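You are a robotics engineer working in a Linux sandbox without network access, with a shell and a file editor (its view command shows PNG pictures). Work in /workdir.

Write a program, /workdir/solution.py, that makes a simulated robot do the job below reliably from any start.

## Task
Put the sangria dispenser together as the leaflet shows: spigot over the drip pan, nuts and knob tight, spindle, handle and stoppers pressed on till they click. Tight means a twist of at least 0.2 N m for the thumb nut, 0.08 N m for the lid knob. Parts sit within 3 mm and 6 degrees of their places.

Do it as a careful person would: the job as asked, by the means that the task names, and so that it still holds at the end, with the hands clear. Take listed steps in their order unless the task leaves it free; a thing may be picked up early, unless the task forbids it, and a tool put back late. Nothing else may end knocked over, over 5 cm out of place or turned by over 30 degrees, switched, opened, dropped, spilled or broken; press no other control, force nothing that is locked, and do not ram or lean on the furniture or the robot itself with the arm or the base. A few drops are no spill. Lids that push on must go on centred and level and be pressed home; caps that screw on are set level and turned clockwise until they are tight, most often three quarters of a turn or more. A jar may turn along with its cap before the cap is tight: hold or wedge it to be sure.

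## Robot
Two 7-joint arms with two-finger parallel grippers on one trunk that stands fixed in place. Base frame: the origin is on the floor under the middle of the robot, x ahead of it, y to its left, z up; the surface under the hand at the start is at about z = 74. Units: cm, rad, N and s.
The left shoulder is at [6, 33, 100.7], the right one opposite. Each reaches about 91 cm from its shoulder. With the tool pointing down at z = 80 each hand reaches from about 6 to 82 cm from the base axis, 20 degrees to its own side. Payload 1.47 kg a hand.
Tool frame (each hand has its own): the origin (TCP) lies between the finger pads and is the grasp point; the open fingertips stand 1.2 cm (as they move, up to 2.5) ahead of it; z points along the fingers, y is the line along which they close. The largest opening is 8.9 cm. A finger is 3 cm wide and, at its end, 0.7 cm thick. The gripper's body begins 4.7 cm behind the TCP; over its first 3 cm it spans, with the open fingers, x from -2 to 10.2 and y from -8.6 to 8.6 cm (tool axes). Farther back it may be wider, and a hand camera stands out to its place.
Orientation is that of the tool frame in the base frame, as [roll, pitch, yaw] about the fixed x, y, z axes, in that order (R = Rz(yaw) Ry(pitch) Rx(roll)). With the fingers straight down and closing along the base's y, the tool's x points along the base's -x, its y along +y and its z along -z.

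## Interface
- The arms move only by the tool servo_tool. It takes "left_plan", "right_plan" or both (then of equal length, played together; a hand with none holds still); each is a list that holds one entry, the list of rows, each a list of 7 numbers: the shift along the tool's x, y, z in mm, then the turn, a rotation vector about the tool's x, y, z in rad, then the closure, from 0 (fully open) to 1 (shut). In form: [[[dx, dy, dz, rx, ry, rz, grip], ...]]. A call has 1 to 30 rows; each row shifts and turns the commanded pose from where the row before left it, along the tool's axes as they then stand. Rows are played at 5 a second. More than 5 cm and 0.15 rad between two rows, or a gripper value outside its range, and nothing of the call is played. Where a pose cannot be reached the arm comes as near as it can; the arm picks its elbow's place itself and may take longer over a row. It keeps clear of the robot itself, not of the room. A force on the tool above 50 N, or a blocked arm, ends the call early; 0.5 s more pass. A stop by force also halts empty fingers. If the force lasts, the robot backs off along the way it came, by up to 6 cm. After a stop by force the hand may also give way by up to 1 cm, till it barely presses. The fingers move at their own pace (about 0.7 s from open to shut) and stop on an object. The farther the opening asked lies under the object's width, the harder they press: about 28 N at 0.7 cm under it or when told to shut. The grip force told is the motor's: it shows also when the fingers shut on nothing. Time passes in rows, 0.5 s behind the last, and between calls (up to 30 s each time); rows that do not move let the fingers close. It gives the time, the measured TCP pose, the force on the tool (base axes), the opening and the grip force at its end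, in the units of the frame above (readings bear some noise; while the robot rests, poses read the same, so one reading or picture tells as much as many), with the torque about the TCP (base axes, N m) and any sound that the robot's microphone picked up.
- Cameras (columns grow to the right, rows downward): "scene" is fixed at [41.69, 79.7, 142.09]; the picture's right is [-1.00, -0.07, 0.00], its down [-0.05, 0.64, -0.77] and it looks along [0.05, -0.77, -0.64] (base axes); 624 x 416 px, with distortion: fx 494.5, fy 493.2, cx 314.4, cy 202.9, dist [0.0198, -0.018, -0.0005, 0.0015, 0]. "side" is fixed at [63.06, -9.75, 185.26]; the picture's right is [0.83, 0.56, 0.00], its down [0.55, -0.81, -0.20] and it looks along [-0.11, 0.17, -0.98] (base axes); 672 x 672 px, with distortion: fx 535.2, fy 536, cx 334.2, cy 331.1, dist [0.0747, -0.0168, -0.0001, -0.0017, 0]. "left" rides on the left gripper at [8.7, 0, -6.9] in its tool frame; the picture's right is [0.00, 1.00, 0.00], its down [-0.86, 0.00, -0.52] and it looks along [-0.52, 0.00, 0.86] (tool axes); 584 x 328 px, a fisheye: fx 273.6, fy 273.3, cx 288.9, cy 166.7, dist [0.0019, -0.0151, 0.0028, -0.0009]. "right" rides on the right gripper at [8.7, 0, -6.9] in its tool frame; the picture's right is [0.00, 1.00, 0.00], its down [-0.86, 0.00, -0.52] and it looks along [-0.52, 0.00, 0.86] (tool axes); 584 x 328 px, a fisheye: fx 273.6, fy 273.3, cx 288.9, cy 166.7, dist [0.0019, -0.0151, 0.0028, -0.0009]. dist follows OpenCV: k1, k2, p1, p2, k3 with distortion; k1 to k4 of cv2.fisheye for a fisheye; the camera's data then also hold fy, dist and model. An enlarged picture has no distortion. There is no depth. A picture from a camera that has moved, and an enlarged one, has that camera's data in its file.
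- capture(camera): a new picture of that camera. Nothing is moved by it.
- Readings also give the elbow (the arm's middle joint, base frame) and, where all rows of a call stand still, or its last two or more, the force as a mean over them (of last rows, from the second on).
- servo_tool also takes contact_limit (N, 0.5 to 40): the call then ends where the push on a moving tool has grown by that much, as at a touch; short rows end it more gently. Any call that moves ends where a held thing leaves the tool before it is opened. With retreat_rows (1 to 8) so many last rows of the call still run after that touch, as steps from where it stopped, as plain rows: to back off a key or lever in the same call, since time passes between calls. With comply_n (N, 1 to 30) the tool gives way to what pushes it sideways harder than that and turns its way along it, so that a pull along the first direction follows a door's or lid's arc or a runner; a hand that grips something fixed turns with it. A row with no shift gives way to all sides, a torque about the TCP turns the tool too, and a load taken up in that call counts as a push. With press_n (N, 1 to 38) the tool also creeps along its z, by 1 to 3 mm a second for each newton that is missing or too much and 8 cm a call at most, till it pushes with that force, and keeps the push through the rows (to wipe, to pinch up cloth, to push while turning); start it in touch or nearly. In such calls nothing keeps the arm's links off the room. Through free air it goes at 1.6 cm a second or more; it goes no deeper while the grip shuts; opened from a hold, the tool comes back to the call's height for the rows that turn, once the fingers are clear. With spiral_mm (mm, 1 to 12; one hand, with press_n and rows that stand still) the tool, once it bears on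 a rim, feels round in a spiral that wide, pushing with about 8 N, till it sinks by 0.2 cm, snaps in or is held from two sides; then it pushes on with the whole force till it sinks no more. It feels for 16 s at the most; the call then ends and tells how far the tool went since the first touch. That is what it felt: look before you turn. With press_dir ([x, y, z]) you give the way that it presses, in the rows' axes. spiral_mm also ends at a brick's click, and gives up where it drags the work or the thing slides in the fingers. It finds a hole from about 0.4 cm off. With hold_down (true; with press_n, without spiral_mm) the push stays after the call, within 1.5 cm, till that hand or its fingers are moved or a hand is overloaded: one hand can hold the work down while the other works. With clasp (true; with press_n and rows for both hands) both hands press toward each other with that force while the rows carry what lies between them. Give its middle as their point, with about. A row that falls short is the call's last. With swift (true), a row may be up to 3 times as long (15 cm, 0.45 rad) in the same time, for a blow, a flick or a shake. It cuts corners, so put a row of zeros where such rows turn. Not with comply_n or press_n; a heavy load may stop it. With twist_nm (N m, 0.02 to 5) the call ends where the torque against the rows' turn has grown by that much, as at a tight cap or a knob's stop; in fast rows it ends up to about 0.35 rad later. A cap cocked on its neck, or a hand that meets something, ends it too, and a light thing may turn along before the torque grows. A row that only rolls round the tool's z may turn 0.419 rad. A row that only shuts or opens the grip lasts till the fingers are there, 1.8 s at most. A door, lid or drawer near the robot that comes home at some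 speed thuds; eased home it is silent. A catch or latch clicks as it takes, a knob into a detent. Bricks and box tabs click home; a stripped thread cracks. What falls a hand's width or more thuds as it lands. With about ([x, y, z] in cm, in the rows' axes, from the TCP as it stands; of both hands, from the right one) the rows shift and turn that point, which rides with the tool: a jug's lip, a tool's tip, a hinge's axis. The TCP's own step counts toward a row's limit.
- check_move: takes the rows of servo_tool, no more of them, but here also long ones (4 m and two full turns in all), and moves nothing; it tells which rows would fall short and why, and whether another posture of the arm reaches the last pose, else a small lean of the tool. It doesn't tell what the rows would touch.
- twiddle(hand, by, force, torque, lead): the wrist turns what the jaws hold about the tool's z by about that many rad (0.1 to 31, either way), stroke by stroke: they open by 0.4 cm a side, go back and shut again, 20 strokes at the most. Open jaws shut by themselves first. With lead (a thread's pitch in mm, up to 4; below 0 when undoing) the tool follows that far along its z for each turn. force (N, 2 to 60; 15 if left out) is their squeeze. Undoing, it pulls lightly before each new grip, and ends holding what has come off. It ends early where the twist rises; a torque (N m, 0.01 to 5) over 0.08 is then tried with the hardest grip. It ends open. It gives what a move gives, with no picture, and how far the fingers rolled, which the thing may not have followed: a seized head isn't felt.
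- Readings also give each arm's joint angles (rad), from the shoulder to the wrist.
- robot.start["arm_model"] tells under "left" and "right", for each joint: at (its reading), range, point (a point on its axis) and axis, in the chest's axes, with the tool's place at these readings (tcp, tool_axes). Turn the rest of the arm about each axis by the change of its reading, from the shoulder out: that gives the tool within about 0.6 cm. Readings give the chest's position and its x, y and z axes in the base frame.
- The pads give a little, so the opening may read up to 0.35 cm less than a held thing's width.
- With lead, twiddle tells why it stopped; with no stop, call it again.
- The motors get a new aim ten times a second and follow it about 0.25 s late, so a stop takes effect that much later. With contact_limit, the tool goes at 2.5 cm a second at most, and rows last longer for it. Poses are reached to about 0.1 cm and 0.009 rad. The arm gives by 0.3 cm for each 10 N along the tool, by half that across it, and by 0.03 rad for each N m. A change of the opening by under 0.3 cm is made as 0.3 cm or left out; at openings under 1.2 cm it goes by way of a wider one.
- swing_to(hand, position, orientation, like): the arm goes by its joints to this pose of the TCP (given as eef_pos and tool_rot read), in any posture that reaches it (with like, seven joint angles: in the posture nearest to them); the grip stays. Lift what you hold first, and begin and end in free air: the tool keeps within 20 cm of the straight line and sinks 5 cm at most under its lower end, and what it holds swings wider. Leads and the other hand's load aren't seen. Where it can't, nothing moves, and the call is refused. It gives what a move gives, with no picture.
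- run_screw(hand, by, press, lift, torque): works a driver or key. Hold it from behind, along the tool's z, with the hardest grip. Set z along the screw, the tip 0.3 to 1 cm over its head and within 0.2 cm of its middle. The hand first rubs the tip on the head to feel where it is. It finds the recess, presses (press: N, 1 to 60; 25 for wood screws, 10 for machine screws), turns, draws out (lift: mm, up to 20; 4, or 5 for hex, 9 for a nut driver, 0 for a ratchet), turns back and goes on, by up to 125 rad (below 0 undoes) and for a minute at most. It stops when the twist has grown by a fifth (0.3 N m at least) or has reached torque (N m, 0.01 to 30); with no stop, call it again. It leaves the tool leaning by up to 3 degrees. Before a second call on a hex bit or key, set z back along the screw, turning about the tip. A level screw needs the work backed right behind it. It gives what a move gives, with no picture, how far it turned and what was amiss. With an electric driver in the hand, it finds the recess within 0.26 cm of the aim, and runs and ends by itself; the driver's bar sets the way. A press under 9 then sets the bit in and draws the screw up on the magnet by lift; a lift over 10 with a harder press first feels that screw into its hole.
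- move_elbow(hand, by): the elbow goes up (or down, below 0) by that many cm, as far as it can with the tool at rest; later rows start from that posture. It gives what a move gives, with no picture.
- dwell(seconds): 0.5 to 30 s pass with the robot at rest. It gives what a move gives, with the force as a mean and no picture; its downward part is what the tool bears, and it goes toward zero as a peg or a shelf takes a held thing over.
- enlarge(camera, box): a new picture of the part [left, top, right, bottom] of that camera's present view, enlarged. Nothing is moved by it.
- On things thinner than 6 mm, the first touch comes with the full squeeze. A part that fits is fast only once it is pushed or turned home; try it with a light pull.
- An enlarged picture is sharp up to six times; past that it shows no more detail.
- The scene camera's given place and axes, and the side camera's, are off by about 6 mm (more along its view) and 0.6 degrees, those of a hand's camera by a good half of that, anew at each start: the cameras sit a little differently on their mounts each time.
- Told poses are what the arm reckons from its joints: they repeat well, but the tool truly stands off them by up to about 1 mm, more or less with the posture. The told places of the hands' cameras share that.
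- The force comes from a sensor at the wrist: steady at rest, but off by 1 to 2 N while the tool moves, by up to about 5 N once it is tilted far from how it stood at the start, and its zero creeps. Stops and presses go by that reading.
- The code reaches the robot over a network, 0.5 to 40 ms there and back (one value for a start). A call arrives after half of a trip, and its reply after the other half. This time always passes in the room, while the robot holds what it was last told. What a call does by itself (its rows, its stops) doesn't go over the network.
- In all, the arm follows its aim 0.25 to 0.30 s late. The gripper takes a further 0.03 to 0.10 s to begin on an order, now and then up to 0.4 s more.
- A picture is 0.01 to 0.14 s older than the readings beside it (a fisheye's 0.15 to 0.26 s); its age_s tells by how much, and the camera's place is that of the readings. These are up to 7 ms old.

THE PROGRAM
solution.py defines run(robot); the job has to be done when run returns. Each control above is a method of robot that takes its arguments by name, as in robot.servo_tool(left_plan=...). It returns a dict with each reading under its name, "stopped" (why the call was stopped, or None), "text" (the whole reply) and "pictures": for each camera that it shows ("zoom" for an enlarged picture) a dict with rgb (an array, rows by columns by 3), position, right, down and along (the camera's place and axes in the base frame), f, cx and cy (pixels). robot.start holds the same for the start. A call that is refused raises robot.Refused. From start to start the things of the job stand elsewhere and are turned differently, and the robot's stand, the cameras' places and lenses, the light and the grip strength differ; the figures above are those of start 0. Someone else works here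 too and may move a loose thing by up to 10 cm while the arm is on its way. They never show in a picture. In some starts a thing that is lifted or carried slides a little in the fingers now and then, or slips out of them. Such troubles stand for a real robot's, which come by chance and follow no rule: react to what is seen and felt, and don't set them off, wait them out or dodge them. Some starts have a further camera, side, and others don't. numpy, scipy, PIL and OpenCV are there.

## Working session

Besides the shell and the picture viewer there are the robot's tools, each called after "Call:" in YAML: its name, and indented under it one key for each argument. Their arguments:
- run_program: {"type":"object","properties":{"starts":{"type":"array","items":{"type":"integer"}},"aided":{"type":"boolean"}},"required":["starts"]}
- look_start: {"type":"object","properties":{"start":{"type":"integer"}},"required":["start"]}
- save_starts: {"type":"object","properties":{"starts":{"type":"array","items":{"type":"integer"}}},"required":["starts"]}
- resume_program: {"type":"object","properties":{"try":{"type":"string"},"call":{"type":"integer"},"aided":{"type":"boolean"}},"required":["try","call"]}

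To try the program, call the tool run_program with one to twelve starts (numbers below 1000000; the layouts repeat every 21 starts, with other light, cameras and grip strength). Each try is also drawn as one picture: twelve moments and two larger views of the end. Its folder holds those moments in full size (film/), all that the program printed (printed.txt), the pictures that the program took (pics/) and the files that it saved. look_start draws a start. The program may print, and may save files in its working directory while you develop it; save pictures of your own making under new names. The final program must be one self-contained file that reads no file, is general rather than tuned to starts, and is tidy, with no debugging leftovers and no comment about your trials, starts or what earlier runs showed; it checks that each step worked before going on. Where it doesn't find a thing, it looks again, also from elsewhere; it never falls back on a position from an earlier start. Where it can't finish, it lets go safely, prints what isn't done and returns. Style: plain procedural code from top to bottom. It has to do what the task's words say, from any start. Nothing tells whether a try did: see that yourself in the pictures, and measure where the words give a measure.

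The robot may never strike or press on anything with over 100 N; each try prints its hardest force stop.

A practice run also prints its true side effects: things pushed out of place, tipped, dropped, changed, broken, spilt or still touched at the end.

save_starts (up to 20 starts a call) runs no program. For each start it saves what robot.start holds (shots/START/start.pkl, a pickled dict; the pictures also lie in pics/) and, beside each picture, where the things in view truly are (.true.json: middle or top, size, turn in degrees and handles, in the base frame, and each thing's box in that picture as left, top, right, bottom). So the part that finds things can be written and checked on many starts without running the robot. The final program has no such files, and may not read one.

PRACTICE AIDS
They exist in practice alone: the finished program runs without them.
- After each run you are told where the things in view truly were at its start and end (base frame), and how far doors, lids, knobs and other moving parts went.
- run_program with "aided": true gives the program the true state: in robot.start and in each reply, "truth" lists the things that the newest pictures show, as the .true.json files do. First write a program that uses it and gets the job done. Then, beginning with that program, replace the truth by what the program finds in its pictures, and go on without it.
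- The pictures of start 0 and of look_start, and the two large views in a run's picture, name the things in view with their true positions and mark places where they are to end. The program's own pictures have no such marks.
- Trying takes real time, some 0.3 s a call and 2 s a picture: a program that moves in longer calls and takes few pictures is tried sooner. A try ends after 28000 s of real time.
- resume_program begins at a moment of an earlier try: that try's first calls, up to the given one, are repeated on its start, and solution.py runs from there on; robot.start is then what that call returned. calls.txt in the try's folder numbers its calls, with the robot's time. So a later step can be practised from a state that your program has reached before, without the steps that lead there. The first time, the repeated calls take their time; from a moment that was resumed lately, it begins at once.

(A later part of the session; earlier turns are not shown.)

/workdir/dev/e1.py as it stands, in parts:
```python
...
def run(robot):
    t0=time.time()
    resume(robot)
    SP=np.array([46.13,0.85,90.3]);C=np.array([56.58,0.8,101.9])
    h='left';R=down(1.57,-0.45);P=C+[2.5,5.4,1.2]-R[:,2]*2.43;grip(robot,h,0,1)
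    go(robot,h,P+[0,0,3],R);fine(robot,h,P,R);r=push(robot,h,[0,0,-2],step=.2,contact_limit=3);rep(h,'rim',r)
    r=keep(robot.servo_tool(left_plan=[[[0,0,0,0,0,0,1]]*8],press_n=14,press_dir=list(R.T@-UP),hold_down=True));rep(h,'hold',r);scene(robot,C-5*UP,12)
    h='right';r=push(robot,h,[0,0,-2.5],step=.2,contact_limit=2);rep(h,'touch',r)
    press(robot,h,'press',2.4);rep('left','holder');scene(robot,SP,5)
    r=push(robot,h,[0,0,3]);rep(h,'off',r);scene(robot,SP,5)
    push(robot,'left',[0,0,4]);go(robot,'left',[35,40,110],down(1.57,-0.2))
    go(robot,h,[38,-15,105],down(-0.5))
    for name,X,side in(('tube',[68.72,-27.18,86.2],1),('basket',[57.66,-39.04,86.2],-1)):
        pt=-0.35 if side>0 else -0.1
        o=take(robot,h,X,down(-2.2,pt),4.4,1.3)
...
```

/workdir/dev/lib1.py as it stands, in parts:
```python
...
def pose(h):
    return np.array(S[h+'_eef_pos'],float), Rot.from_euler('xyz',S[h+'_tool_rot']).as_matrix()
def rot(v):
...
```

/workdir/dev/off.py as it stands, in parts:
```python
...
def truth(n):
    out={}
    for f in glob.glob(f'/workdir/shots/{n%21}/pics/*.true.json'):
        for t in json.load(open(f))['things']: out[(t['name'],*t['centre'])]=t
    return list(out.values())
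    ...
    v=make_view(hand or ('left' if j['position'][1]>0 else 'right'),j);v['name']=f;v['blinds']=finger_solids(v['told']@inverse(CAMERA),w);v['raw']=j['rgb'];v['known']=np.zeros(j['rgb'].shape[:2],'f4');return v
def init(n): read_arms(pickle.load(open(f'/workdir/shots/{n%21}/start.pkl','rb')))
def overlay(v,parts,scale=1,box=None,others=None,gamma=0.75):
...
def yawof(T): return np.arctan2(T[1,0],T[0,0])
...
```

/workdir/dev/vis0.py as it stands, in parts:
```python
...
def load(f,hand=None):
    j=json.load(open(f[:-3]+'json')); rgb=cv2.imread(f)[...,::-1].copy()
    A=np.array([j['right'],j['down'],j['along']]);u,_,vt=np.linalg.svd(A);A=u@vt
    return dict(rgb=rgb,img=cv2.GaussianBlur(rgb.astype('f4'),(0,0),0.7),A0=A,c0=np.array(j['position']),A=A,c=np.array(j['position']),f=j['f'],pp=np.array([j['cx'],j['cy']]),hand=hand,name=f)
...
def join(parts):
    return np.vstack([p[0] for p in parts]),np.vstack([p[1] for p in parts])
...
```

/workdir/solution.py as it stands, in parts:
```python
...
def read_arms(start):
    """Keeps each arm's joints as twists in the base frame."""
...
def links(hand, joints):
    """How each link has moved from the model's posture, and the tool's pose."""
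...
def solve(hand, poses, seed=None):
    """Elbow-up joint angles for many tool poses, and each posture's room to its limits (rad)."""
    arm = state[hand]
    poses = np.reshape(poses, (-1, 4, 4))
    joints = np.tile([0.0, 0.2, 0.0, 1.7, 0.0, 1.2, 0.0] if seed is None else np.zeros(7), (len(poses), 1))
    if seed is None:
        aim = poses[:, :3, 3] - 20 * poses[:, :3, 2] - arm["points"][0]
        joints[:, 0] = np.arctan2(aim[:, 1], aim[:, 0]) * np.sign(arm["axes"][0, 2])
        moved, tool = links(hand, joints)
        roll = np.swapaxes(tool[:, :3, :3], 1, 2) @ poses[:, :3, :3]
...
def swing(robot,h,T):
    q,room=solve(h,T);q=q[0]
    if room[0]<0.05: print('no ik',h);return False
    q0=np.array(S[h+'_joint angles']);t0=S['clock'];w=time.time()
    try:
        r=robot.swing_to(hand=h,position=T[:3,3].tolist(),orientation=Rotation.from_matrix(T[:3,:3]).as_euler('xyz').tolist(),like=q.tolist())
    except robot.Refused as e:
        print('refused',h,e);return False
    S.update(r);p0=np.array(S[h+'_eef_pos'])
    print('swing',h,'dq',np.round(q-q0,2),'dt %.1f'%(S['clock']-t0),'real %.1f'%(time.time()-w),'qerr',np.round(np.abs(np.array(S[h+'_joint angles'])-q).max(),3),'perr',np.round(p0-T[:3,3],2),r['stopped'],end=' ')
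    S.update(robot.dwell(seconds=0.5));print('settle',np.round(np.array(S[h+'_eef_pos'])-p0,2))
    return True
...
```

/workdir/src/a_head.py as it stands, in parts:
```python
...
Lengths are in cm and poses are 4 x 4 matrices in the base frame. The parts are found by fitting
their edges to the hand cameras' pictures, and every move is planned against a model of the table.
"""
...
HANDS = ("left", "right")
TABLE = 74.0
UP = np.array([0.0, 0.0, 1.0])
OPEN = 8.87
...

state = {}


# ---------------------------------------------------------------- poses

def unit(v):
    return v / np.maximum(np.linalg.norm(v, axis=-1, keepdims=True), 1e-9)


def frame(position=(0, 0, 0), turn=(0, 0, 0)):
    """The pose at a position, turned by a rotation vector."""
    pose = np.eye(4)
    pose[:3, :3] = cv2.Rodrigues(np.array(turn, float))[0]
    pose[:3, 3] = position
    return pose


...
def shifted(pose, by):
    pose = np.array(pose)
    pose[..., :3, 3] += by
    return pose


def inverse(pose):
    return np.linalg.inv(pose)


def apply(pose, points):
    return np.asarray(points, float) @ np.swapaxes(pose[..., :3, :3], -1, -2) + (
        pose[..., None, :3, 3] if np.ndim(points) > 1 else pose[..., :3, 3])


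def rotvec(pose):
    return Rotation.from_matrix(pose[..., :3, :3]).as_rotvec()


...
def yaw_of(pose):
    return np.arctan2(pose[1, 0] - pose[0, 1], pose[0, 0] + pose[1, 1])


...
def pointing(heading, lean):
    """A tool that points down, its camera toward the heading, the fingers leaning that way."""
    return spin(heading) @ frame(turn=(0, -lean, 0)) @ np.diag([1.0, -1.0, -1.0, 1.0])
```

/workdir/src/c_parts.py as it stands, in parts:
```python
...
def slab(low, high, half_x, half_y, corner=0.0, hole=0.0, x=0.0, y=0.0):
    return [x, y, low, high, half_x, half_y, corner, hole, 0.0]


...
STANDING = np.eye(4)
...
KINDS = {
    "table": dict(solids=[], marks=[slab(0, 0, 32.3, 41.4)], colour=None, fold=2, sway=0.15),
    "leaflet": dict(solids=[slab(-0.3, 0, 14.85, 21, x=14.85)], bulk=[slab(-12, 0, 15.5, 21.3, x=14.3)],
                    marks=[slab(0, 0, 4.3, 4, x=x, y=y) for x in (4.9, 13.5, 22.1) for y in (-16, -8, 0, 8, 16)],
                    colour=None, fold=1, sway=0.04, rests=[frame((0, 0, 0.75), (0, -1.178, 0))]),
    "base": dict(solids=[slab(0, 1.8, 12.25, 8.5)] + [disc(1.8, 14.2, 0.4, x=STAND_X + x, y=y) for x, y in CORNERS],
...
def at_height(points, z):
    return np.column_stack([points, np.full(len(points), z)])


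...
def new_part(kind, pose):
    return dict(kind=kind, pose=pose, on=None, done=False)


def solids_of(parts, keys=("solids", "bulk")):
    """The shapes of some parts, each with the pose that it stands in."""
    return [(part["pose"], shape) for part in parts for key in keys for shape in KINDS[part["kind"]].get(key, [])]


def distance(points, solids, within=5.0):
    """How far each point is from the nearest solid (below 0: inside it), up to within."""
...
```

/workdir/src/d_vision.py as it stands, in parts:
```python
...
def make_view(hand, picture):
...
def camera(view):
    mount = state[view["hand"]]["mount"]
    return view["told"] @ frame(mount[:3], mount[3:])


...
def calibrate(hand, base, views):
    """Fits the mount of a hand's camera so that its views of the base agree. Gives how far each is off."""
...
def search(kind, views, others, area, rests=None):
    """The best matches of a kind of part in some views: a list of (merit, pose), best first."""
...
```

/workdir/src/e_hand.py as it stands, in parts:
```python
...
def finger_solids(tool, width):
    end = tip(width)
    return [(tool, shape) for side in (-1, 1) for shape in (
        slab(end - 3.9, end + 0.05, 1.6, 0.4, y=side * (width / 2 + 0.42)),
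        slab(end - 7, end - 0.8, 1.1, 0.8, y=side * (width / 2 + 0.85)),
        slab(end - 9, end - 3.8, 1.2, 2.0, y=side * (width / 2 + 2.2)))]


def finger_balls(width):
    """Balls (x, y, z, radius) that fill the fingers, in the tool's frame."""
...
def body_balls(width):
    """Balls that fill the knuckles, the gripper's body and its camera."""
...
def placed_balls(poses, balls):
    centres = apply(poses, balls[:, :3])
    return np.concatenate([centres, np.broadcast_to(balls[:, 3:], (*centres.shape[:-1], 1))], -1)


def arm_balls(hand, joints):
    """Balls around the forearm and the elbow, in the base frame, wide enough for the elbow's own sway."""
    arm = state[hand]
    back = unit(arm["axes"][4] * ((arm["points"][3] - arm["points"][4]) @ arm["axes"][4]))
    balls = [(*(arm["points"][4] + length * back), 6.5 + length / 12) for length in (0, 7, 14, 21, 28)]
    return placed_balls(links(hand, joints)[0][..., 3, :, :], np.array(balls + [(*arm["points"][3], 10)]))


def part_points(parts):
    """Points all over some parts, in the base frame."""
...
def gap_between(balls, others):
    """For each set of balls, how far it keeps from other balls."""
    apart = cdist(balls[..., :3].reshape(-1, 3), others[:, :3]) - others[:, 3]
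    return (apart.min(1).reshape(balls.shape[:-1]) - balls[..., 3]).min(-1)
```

```bash
cd /workdir && cat > src/f_move.py <<'EOF'


# ---------------------------------------------------------------- moving and looking

def call(name, **arguments):
    """Makes a call and keeps its readings. A held part goes along with its hand."""
    reply = getattr(state["robot"], name)(**arguments)
    state["read"].update(reply)
    for hand in HANDS:
        held = state[hand]["held"]
        if held:
            move_part(held["part"], tool_pose(hand) @ held["pose"])
            if reading(hand, "width") < max(0.5 * held["width"], held["width"] - 0.8):
                state[hand]["held"], held["part"]["lost"] = None, True
                raise Trouble(f"the {held['part']['kind']} slipped out of the fingers")
    return reply


def reading(hand, name):
    return np.array(state["read"][f"{hand}_{name}"], float)


def tool_pose(hand):
    return frame(reading(hand, "eef_pos"), Rotation.from_euler("xyz", reading(hand, "tool_rot")).as_rotvec())


def other(hand):
    return HANDS[hand == "left"]


def family(part):
    """A part and all that is mounted on it."""
    return [part] + [member for child in state["parts"] if child["on"] is part for member in family(child)]


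def without(parts, left_out):
    return [part for part in parts if not any(part is one for one in left_out)]


def move_part(part, pose):
    change = pose @ inverse(part["pose"])
    for member in family(part):
        member["pose"] = change @ member["pose"]


def carried(hand):
    return family(state[hand]["held"]["part"]) if state[hand]["held"] else []


def known_parts(*left_out):
    return without([part for part in state["parts"] if not part["lost"]], left_out)


def obstacles(*left_out):
    return state["room"] + solids_of(known_parts(*left_out))


def robot_balls(hand, joints, width):
    tools = links(hand, joints)[1]
    return np.concatenate([placed_balls(tools, np.vstack([finger_balls(width), body_balls(width)])),
                           arm_balls(hand, joints)], -2)


def arm_now(hand):
    return robot_balls(hand, reading(hand, "joint angles"), reading(hand, "width"))


def load_balls(hand):
    """Points on what a hand carries, in the tool's frame."""
    points = apply(inverse(tool_pose(hand)), part_points(carried(hand))) if carried(hand) else np.zeros((0, 3))
    return at_height(points, 0)


def clearance(hand, joints, other_arm):
    """How far an arm and its load keep from everything else, in each of many postures."""
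    balls = np.concatenate([robot_balls(hand, joints, reading(hand, "width")),
                            placed_balls(links(hand, joints)[1], load_balls(hand))], 1)
    return np.minimum(gap(balls, obstacles(*carried(hand))), gap_between(balls, other_arm))


def swing(hand, goal):
    """Goes straight to a posture, in as many swings as keep the tool near their chords."""
    start = reading(hand, "joint angles")
    ends = links(hand, np.linspace(start, goal, 3))[1][:, :3, 3]
    sag = ends[:, 2].min() < ends[::2, 2].min() - 3
    for joints in np.linspace(start, goal, 2 + int(sag or np.linalg.norm(ends[1] - ends[::2].mean(0)) > 14))[1:]:
        tool = links(hand, joints)[1]
        try:
            reply = call("swing_to", hand=hand, position=tool[:3, 3].tolist(), like=joints.tolist(),
                         orientation=Rotation.from_matrix(tool[:3, :3]).as_euler("xyz").tolist())
        except state["robot"].Refused as refusal:
            raise Trouble(f"a swing was refused: {refusal}")
        if reply["stopped"]:
            raise Trouble(f"a swing was stopped: {reply['stopped']}")


def route(hand, goal):
    """The quickest clear way to a posture: straight, or by raised postures. None if there is none."""
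    start = reading(hand, "joint angles")
    other_arm = arm_now(other(hand))
    raising = np.array([0, -1, 0, 0, 0, 1, 0])
    stops = [start, goal] + [end + by * raising for end in (start, goal) for by in (0.1, 0.25, 0.5)]
    stops += [np.r_[end[0], state[hand]["home"][1:6], end[6]] for end in (start, goal)]
    room = clearance(hand, np.array(stops), other_arm)
    ways = [[0, *a, *b, 1] for a in ([], [2], [3], [4], [8]) for b in ([], [5], [6], [7], [9])]
    ways.sort(key=lambda way: sum(0.7 + np.abs(stops[a] - stops[b]).max() for a, b in zip(way, way[1:])))
    clear = {}
    for way in ways:
        for a, b in zip(way, way[1:]):
            if (a, b) not in clear:
                steps = np.linspace(stops[a], stops[b], 3 + int(np.abs(stops[a] - stops[b]).max() / 0.025))
                tools = links(hand, steps)[1][:, :3, 3]
                needed = np.full(len(steps), 2.5)
                for end in {a, b} & {0, 1}:
                    apart = np.linalg.norm(tools - links(hand, stops[end])[1][:3, 3], axis=1)
                    needed = np.minimum(needed, min(room[end] - 0.2, 1.5) + 0.15 * apart)
                clear[a, b] = (clearance(hand, steps, other_arm) > needed).all()
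            if not clear[a, b]:
                break
        else:
            return [stops[i] for i in way[1:]]
    return None


def travel(hand, goal, alone=True):
    """Takes an arm through free air to a posture, the other arm out of its way first."""
    if alone:
        park(other(hand))
    if np.abs(goal - reading(hand, "joint angles")).max() < 0.01:
        return
    stops = route(hand, goal)
    if stops is None:
        raise Trouble(f"the {hand} arm has no clear way")
    for joints in stops:
        swing(hand, joints)


def park(hand):
    if np.linalg.norm((tool_pose(hand) - links(hand, state[hand]["home"])[1])[:3, 3]) > 2:
        travel(hand, state[hand]["home"], alone=False)


def play(hand, rows, **options):
    """Plays rows on one hand. Only a stop that the options ask for is no trouble."""
    for first in range(0, len(rows), 30):
        plan = [[*map(float, row), state[hand]["grip"]] for row in rows[first:first + 30]]
        reply = call("servo_tool", **{hand + "_plan": [plan]}, **options)
        if reply["stopped"] and not options:
            raise Trouble(f"a move was stopped: {reply['stopped']}")
        if reply["stopped"]:
            break
    return reply


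def move(hand, *poses, step=4.0, turn=0.14, **options):
    """Takes the tool through some poses on straight lines. Tells whether a touch or a twist ended it."""
    rows, last = [], tool_pose(hand)
    for pose in poses:
        change = inverse(last) @ pose
        shift, swivel = change[:3, 3], rotvec(change)
        count = int(max(np.linalg.norm(shift) / step, np.linalg.norm(swivel) / turn)) + 1
        rows += [np.r_[10 * shift @ frame(turn=swivel * i / count)[:3, :3], swivel] / count for i in range(count)]
        last = pose
    stopped = play(hand, rows, **options)["stopped"]
    if not stopped and not options and np.linalg.norm((tool_pose(hand) - last)[:3, 3]) > 1:
        raise Trouble(f"the {hand} arm fell short")
    return bool(stopped)


def settle(hand, pose):
    """Brings the tool as near to a pose as it gets."""
    for _ in range(3):
        miss = inverse(tool_pose(hand)) @ pose
        if np.linalg.norm(miss[:3, 3]) < 0.04 and np.linalg.norm(rotvec(miss)) < 0.004:
            break
        move(hand, pose)


def set_opening(hand, width):
    state[hand]["grip"] = float(np.clip(1 - width / OPEN, 0, 1))
    play(hand, np.zeros((1, 6)))


def snap(hand, box):
    view = make_view(hand, call("enlarge", camera=hand, box=[int(edge) for edge in box])["pictures"]["zoom"])
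    view["blinds"] = finger_solids(tool_pose(hand), reading(hand, "width"))
    return view


def look(hand, point, radius):
    """An enlarged view of what lies around a point, from where the hand is."""
    call("dwell", seconds=0.5)
    lens = state["robot"].start["pictures"][hand]
    local = apply(inverse(tool_pose(hand) @ CAMERA), point)
    pixel = [lens["cx"], lens["cy"]] + lens["f"] * np.arccos(unit(local)[2]) * unit(local[:2])
    half = int(np.clip(lens["f"] * np.arctan(radius / np.linalg.norm(local)), 50, 150))
    pixel = np.clip(np.rint(pixel), half, np.array(lens["rgb"].shape[1::-1]) - half)
    return snap(hand, np.r_[pixel - half, pixel + half])


def viewpoints(hand, point, far, seen):
    """Postures that have a point in clear sight from so far away, best first, with their costs and tool poses."""
    leans = np.repeat([-0.1, 0.2, 0.45, 0.7, 0.95, 1.2], 16)
    tools = np.array([pointing(i * np.pi / 8, lean) for i, lean in enumerate(leans)])
    sight = (tools @ CAMERA @ frame(turn=(0.2, 0, 0)))[:, :3, 2]
    tools = shifted(tools, point - far * sight - (tools @ CAMERA)[:, :3, 3])
    joints, room = solve(hand, tools)
    solids = solids_of(known_parts(*seen, *carried(hand)))
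    rays = point - sight[:, None] * np.linspace(3, far, 30)[:, None]
    cost = np.arccos(-sight[:, 2]) + 0.08 * np.abs(joints - reading(hand, "joint angles")).max(1)
    cost += 2 * (1 - distance(rays, solids, 2.0).min(1) / 2)
    fits = (room > 0.1) & (clearance(hand, joints, state[other(hand)]["parked"]) > 2.5)
    return [(cost[i], hand, joints[i], tools[i]) for i in np.argsort(cost) if fits[i]]


def look_around(point, radius, count, hands=HANDS, seen=(), unlike=()):
    """Views of a place from several sides."""
    far = np.clip(18 + 2 * radius, 24, 45)
    options = [option for hand in hands for option in viewpoints(hand, point, far, seen)]
    views = []
    for _ in range(min(count, len(options))):
        taken = [unit(camera(view)[:3, 3] - point) for view in [*unlike, *views]]
        costs = [cost + sum(3 * max(0, 0.6 - np.linalg.norm(unit((tool @ CAMERA)[:3, 3] - point) - way)) for way in taken)
                 + 0.5 * (bool(views) and hand != views[-1]["hand"]) for cost, hand, _, tool in options]
        _, hand, joints, _ = options.pop(int(np.argmin(costs)))
        travel(hand, joints)
        views.append(look(hand, point, radius))
    return views
EOF
cat > src/g_survey.py <<'EOF'


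# ---------------------------------------------------------------- knowing where things are

LOOSE = ["shelf", "lid", "basket", "leg", "leg", "leg", "leg", "blue stopper", "red stopper", "ice tube", "pan",
         "nut", "nut", "nut", "nut", "knob", "grate", "handle", "jar", "spindle"]


def named(kind):
    return [part for part in state["parts"] if part["kind"] == kind]


def extent(part):
    """The middle of a part and the radius of a ball around it."""
    points = part_points([part])
    middle = (points.min(0) + points.max(0)) / 2
    return middle, np.linalg.norm(points - middle, axis=1).max()


def table_area(point=None, reach=0.0):
    """The table's top, or its part around a point, as (x0, x1, y0, y1)."""
    middle = state["table"][0]["pose"][:2, 3]
    low, high = middle - [31.5, 40.8], middle + [27, 40.8]
    if point is not None:
        low, high = np.clip(point[:2] - reach, low, high - 1), np.clip(point[:2] + reach, low + 1, high)
    return np.array([low[0], high[0], low[1], high[1]])


def overview():
    """Views of the whole table, from high above it."""
    views = []
    for x, lean in ((46, 0.1), (55, 0.6)):
        for hand, y in zip(HANDS, (22, -22)):
            travel(hand, solve(hand, shifted(pointing(0, lean), [x, y, 118]))[0][0], alone=False)
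            call("dwell", seconds=0.5)
            views += [snap(hand, [left, 0, left + 250, 250]) for left in (55, 275)]
    return views


def find_fixture(kind, views, area):
    found = search(kind, views, state["parts"], area)
    if not found:
        raise Trouble(f"the {kind} is not to be seen")
    return new_part(kind, found[0][1])


def survey():
    """Finds the table and the base, fits the cameras' mounts on the base, then finds the loose parts."""
    floor = (np.eye(4), slab(0, TABLE, 300, 300))
    state.update(parts=[], table=[], room=[floor, (np.eye(4), slab(TABLE, TABLE + 17, 300, 300))])
    views = overview()
    state["table"] = [find_fixture("table", views, np.array([40, 85, -25, 25]))]
    table = state["table"][0]["pose"]
    for kind in ("leaflet", "base"):
        state["parts"].append(find_fixture(kind, views, table_area()))
    base = named("base")[0]
    poses = []
    for hand in HANDS:
        views += look_around(base["pose"][:3, 3] + 3 * UP, 12, 4, [hand], [base])
        fitted = dict(base)
        if np.median(calibrate(hand, fitted, [view for view in views if view["hand"] == hand])) > 0.15:
            raise Trouble(f"the {hand} camera's views of the base do not agree")
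        poses.append(fitted["pose"])
        log("calib", hand, fitted["pose"][:3, 3], yaw_of(fitted["pose"]), state[hand]["mount"])  # DEV
    base["pose"] = frame((*np.mean(poses, axis=0)[:2, 3], TABLE), (0, 0, yaw_of(sum(poses))))
    doubtful = []
    for kind in LOOSE:
        found = search(kind, views, known_parts(), table_area())
        part = new_part(kind, found[0][1] if found else np.eye(4))
        part["lost"] = not found or found[0][0] < 0.2
        log("found", kind, [(np.round(f[1][:2, 3], 1).tolist(), round(f[2], 2), round(f[3], 2)) for f in found[:3]])  # DEV
        state["parts"].append(part)
        if part["lost"] or found[0][0] < 0.45 or abs(part["pose"][2, 2]) < 0.9:
            doubtful.append(part)
    state["room"] = [floor, (table, slab(0, 150, 20, 300, x=53))]
    state["room"] += [(table, slab(0, 10, 33, 50, y=side * 97)) for side in (-1, 1)]
    state["views"] = views  # DEV
    for part in doubtful:
        locate(part, views)


def confirm(part, pose, rests):
    """Looks closely at a likely place of a part, and notes the part's pose if it is there."""
    others = known_parts(*family(part))
    middle, radius = extent(new_part(part["kind"], pose))
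    state["parts"].append(new_part(part["kind"], pose))
    try:
        views = look_around(middle, radius + 2.5, 2, seen=state["parts"][-1:])
    finally:
        state["parts"].pop()
    found = search(part["kind"], views, others, table_area(pose[:3, 3], 4), rests) if views else []
    log("confirm", part["kind"], pose[:2, 3], len(views), [(np.round(f[1][:2, 3], 1).tolist(), np.round(f[1][:2, 2], 1).tolist(), round(f[2], 2), round(f[3], 2)) for f in found[:3]])  # DEV
    if found and found[0][0] > 0.3 and found[0][3] > 0.4:
        move_part(part, found[0][1])
        part["lost"] = False
    return not part["lost"]


def locate(part, views=None):
    """Finds a loose part: in the views at hand or around its last place, then anywhere on the table."""
    kind, last = part["kind"], extent(part)[0]
    part["lost"] = True
    rests = KINDS[kind].get("rests", [STANDING])
    tried = []
    for attempt in range(3):
        area = table_area()
        if attempt == 0 and views:
            shown, ways = views, rests[:1]
        elif attempt == 0:
            shown, ways, area = look_around(np.r_[last[:2], TABLE + 2], 16, 2), rests, table_area(last, 16)
        elif attempt == 1:
            shown, ways = overview(), rests
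        else:
            shown = [view for x in np.linspace(*area[:2], 5)[1::2] for y in np.linspace(*area[2:], 7)[1::2]
                     for view in look_around(np.array([x, y, TABLE]), 20, 1)]
        for _, pose, _, _ in search(kind, shown, known_parts(*family(part)), area, ways)[:3] if shown else []:
            if all(np.linalg.norm(pose[:3, 3] - place) > 3 for place in tried):
                if confirm(part, pose, ways):
                    return
                tried.append(pose[:3, 3])
    raise Trouble(f"the {kind} is not to be found")
EOF
python - <<'EOF'
s=open('/workdir/src/a_head.py').read()
s=s.replace("state = {}\n",'''state = {}


class Trouble(Exception):
    """Something did not go as planned."""
''')
open('/workdir/src/a_head.py','w').write(s)
s=open('/workdir/src/c_parts.py').read()
s=s.replace("on=None, done=False)","on=None, done=False, lost=False)")
open('/workdir/src/c_parts.py','w').write(s)
EOF
cat > dev/devhead.py <<'EOF'


import time as _time, pickle as _pickle, traceback as _tb  # DEV
_LOG = []  # DEV
def log(*a):  # DEV
    np.set_printoptions(precision=3, suppress=True, linewidth=200)  # DEV
    line = "%.0f/%d " % (state["read"].get("clock", 0), state.get("ncall", 0)) + " ".join(("%.3f" % x) if isinstance(x, (float, np.floating)) else str(x) for x in a)  # DEV
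    with open("log.txt", "a") as f: f.write(line + "\n")  # DEV
def dump(name):  # DEV
    _pickle.dump({k: v for k, v in state.items() if k not in ("robot", "views")} | dict(read={k: v for k, v in state["read"].items() if k != "pictures"}), open(name + ".pkl", "wb"))  # DEV
EOF
cat > dev/e3.py <<'EOF'


def run(robot):
    t0=_time.time()
    state.update(robot=robot, read=dict(robot.start))
    read_arms(robot.start)
    for hand, y in zip(HANDS, (48, -48)):
        state[hand]["home"] = solve(hand, shifted(pointing(0, 0.1), [30, y, 114]))[0][0]
        state[hand]["parked"] = robot_balls(hand, state[hand]["home"], OPEN)
    try:
        survey()
    except Exception:
        log(_tb.format_exc()); print(_tb.format_exc()[-300:])
    dump("survey")
    print("clock", state["read"]["clock"], "real", round(_time.time()-t0), "cpu", round(_time.process_time()))
EOF
cat > mk.sh <<'EOF'
#!/bin/bash
# mk.sh [runfile] : dev build.  mk.sh final : final build without DEV lines
cd /workdir
if [ "$1" = final ]; then cat src/[a-z]_*.py | grep -v '# DEV$' > solution.py
else cat src/[a-y]_*.py dev/devhead.py ${1:-src/z_run.py} > solution.py; fi
python -c "import ast;ast.parse(open('solution.py').read())"; wc -l solution.py
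EOF
chmod +x mk.sh
python - <<'EOF'
s=open('/workdir/src/f_move.py').read()
s=s.replace('''    state["read"].update(reply)
''','''    state["read"].update(reply)
    trace(name, arguments, reply)  # DEV
''')
open('/workdir/src/f_move.py','w').write(s)
EOF
cat >> dev/devhead.py <<'EOF'
def trace(name, arguments, reply):  # DEV
    state["ncall"] = state.get("ncall", 0) + 1  # DEV
    hand = arguments.get("hand") or arguments.get("camera") or ("left" if "left_plan" in arguments else "right" if "right_plan" in arguments else None)  # DEV
    text = ""  # DEV
    if hand in HANDS:  # DEV
        opt = {k: v for k, v in arguments.items() if k not in ("left_plan", "right_plan", "hand", "like", "position", "orientation", "camera")}  # DEV
        text = " ".join(str(x) for x in (hand[0], len(arguments.get(hand + "_plan", [[]])[0]), opt or "", *[k[0] + str(state["read"][hand + "_" + k]) for k in ("eef_pos", "tool_rot", "wrist_force", "torque", "width")]))  # DEV
        text += " | " + " ".join(l[:150] for l in reply["text"].split("\n") if name != "enlarge" and not l.startswith(("left_", "right_", "chest", "clock", "left joints allow", "right joints allow")))  # DEV
    with open("trace.txt", "a") as f: f.write("%d %.1f %s %s\n" % (state["ncall"], state["read"]["clock"], name[:5], text))  # DEV
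EOF
./mk.sh dev/e3.py; python - <<'EOF'
import pickle
s=pickle.load(open('/workdir/shots/0/start.pkl','rb'))
print(s.keys()); print({k:(v if k!='rgb' else v.shape) for k,v in s['pictures']['left'].items()})
EOF
```

```text
1034 solution.py
dict_keys(['stopped', 'text', 'clock', 'left_eef_pos', 'left_tool_rot', 'left_wrist_force', 'left_torque', 'left_width', 'left_grip_force', 'left_joint angles', 'left_elbow', 'right_eef_pos', 'right_tool_rot', 'right_wrist_force', 'right_torque', 'right_width', 'right_grip_force', 'right_joint angles', 'right_elbow', 'chest position', 'chest axes', 'pictures', 'arm_model'])
{'position': array([ 32.37,  21.33, 116.12]), 'right': array([-0.    ,  1.    , -0.0011]), 'down': array([8.565e-01, 5.000e-04, 5.162e-01]), 'along': array([ 0.5162, -0.0009, -0.8565]), 'f': 273.6, 'cx': 288.9, 'cy': 166.7, 'fy': 273.3, 'dist': array([ 0.0019, -0.0151,  0.0028, -0.0009]), 'model': 'fisheye', 'age_s': 0.256, 'rgb': (328, 584, 3)}
```

```bash
cd /workdir && cat > dev/mock.py <<'EOF'
exec(open('/workdir/dev/off.py').read())
def log(*a):
    if VERBOSE: print(*a)
def trace(*a): pass
def dump(*a): pass
VERBOSE=False
class Mock:
    class Refused(Exception): pass
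    def __init__(s,n):
        s.start=pickle.load(open(f'/workdir/shots/{n%21}/start.pkl','rb'));s.r={k:v for k,v in s.start.items() if k!='pictures'};s.swings=0
    def put(s,h,q):
        T=links(h,q)[1];s.r[h+'_joint angles']=list(q);s.r[h+'_eef_pos']=list(T[:3,3]);s.r[h+'_tool_rot']=list(Rotation.from_matrix(T[:3,:3]).as_euler('xyz'))
    def swing_to(s,hand,position,orientation,like):
        s.r['clock']+=0.7+np.abs(np.array(like)-s.r[hand+'_joint angles']).max()/0.89;s.put(hand,np.array(like));s.swings+=1;return dict(s.r)
    def dwell(s,seconds): return dict(s.r)
def boot(n):
    robot=Mock(n);state.clear();state.update(robot=robot,read=dict(robot.start));read_arms(robot.start)
    for hand, y in zip(HANDS, (48, -48)):
        state[hand]["home"] = solve(hand, shifted(pointing(0, 0.1), [30, y, 114]))[0][0]
        state[hand]["parked"] = robot_balls(hand, state[hand]["home"], OPEN)
    return robot
EOF
cat > tmp/t6.py <<'EOF'
exec(open('dev/mock.py').read())
for n in (0,3,13):
    r=boot(n);print(state['left']['home'])
    state.update(parts=[], table=[], room=[(np.eye(4), slab(0, TABLE+17, 300, 300))])
    def snap(h,box): return dict(hand=h,told=tool_pose(h)@CAMERA,box=box)
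    t=time.time();overview();print(r.swings,r.r['clock'],time.time()-t)
    c=[t for t in truth(n) if 'base' in t['name']][0]['centre']
    for h in HANDS:
        V=look_around(np.array([*c[:2],77]),12,4,[h]);print(r.swings,r.r['clock'],time.time()-t)
        for v in V: print(unit(v['told'][:3,3]-[*c[:2],77]),v['box'],yawof(v['told']))
EOF
python tmp/t6.py
```

```text
[-0.609 -0.689  0.     2.155  0.057  1.593 -0.605]
4 10.662112861114327 0.02335524559020996
10 26.479607247439887 0.09389328956604004
[-0.099  0.041  0.994] [213.  36. 365. 188.] -1.9634934381048792
[0.218 0.527 0.821] [213.  36. 365. 188.] 2.748897310649867
[-0.404 -0.403  0.821] [213.  36. 365. 188.] -0.7854765261488159
[-0.527  0.218  0.821] [213.  36. 365. 188.] -1.9634117464644238
15 40.72037517977912 0.1353137493133545
[-0.001 -0.107  0.994] [213.  36. 365. 188.] -1.4813415635087112e-05
[-0.165  0.396  0.904] [213.  36. 365. 188.] 0.392696109582083
[-0.527 -0.218  0.821] [213.  36. 365. 188.] -1.1781215644544787
[ 0.218 -0.527  0.821] [213.  36. 365. 188.] 0.39269512314618527
[-0.609 -0.688  0.     2.155  0.057  1.593 -0.605]
4 10.5783434680588 0.01938176155090332
10 26.055675095506462 0.08843874931335449
[-0.099  0.041  0.994] [213.  36. 365. 188.] -1.9635465853338394
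[ 0.396 -0.164  0.903] [213.  36. 365. 188.] -1.9634946733032108
[0.218 0.527 0.821] [213.  36. 365. 188.] 2.74889629168136
[-0.403 -0.403  0.821] [213.  36. 365. 188.] -0.7854007964000496
18 44.3313120953164 0.15529441833496094
[ 0.041 -0.099  0.994] [213.  36. 365. 188.] 0.3926954255008087
[-0.164  0.396  0.903] [213.  36. 365. 188.] 0.39270562267561776
[-0.527 -0.218  0.821] [213.  36. 365. 188.] -1.1776559665197706
[-0.    -0.57   0.821] [213.  36. 365. 188.] 5.289881101518545e-07
[-0.608 -0.689  0.     2.155  0.057  1.593 -0.604]
4 10.824058305361199 0.02071213722229004
10 26.168554626758002 0.09102392196655273
[-0.099  0.041  0.994] [213.  36. 365. 188.] -1.9641144737461005
[-0.     0.57   0.821] [213.  36. 365. 188.] -3.1415891222734573
[-0.527 -0.218  0.821] [213.  36. 365. 188.] -1.1781009829069813
[ 0.132 -0.054  0.99 ] [213.  36. 365. 188.] -1.9634995924846124
17 43.1205807908076 0.14372730255126953
[-0.041 -0.099  0.994] [213.  36. 365. 188.] -0.39270101536002733
[-0.404  0.403  0.821] [213.  36. 365. 188.] -2.3562119010292304
[-0.403 -0.403  0.821] [213.  36. 365. 188.] -0.7854300262423153
[0.101 0.101 0.99 ] [213.  36. 365. 188.] -0.7854017131739192
```

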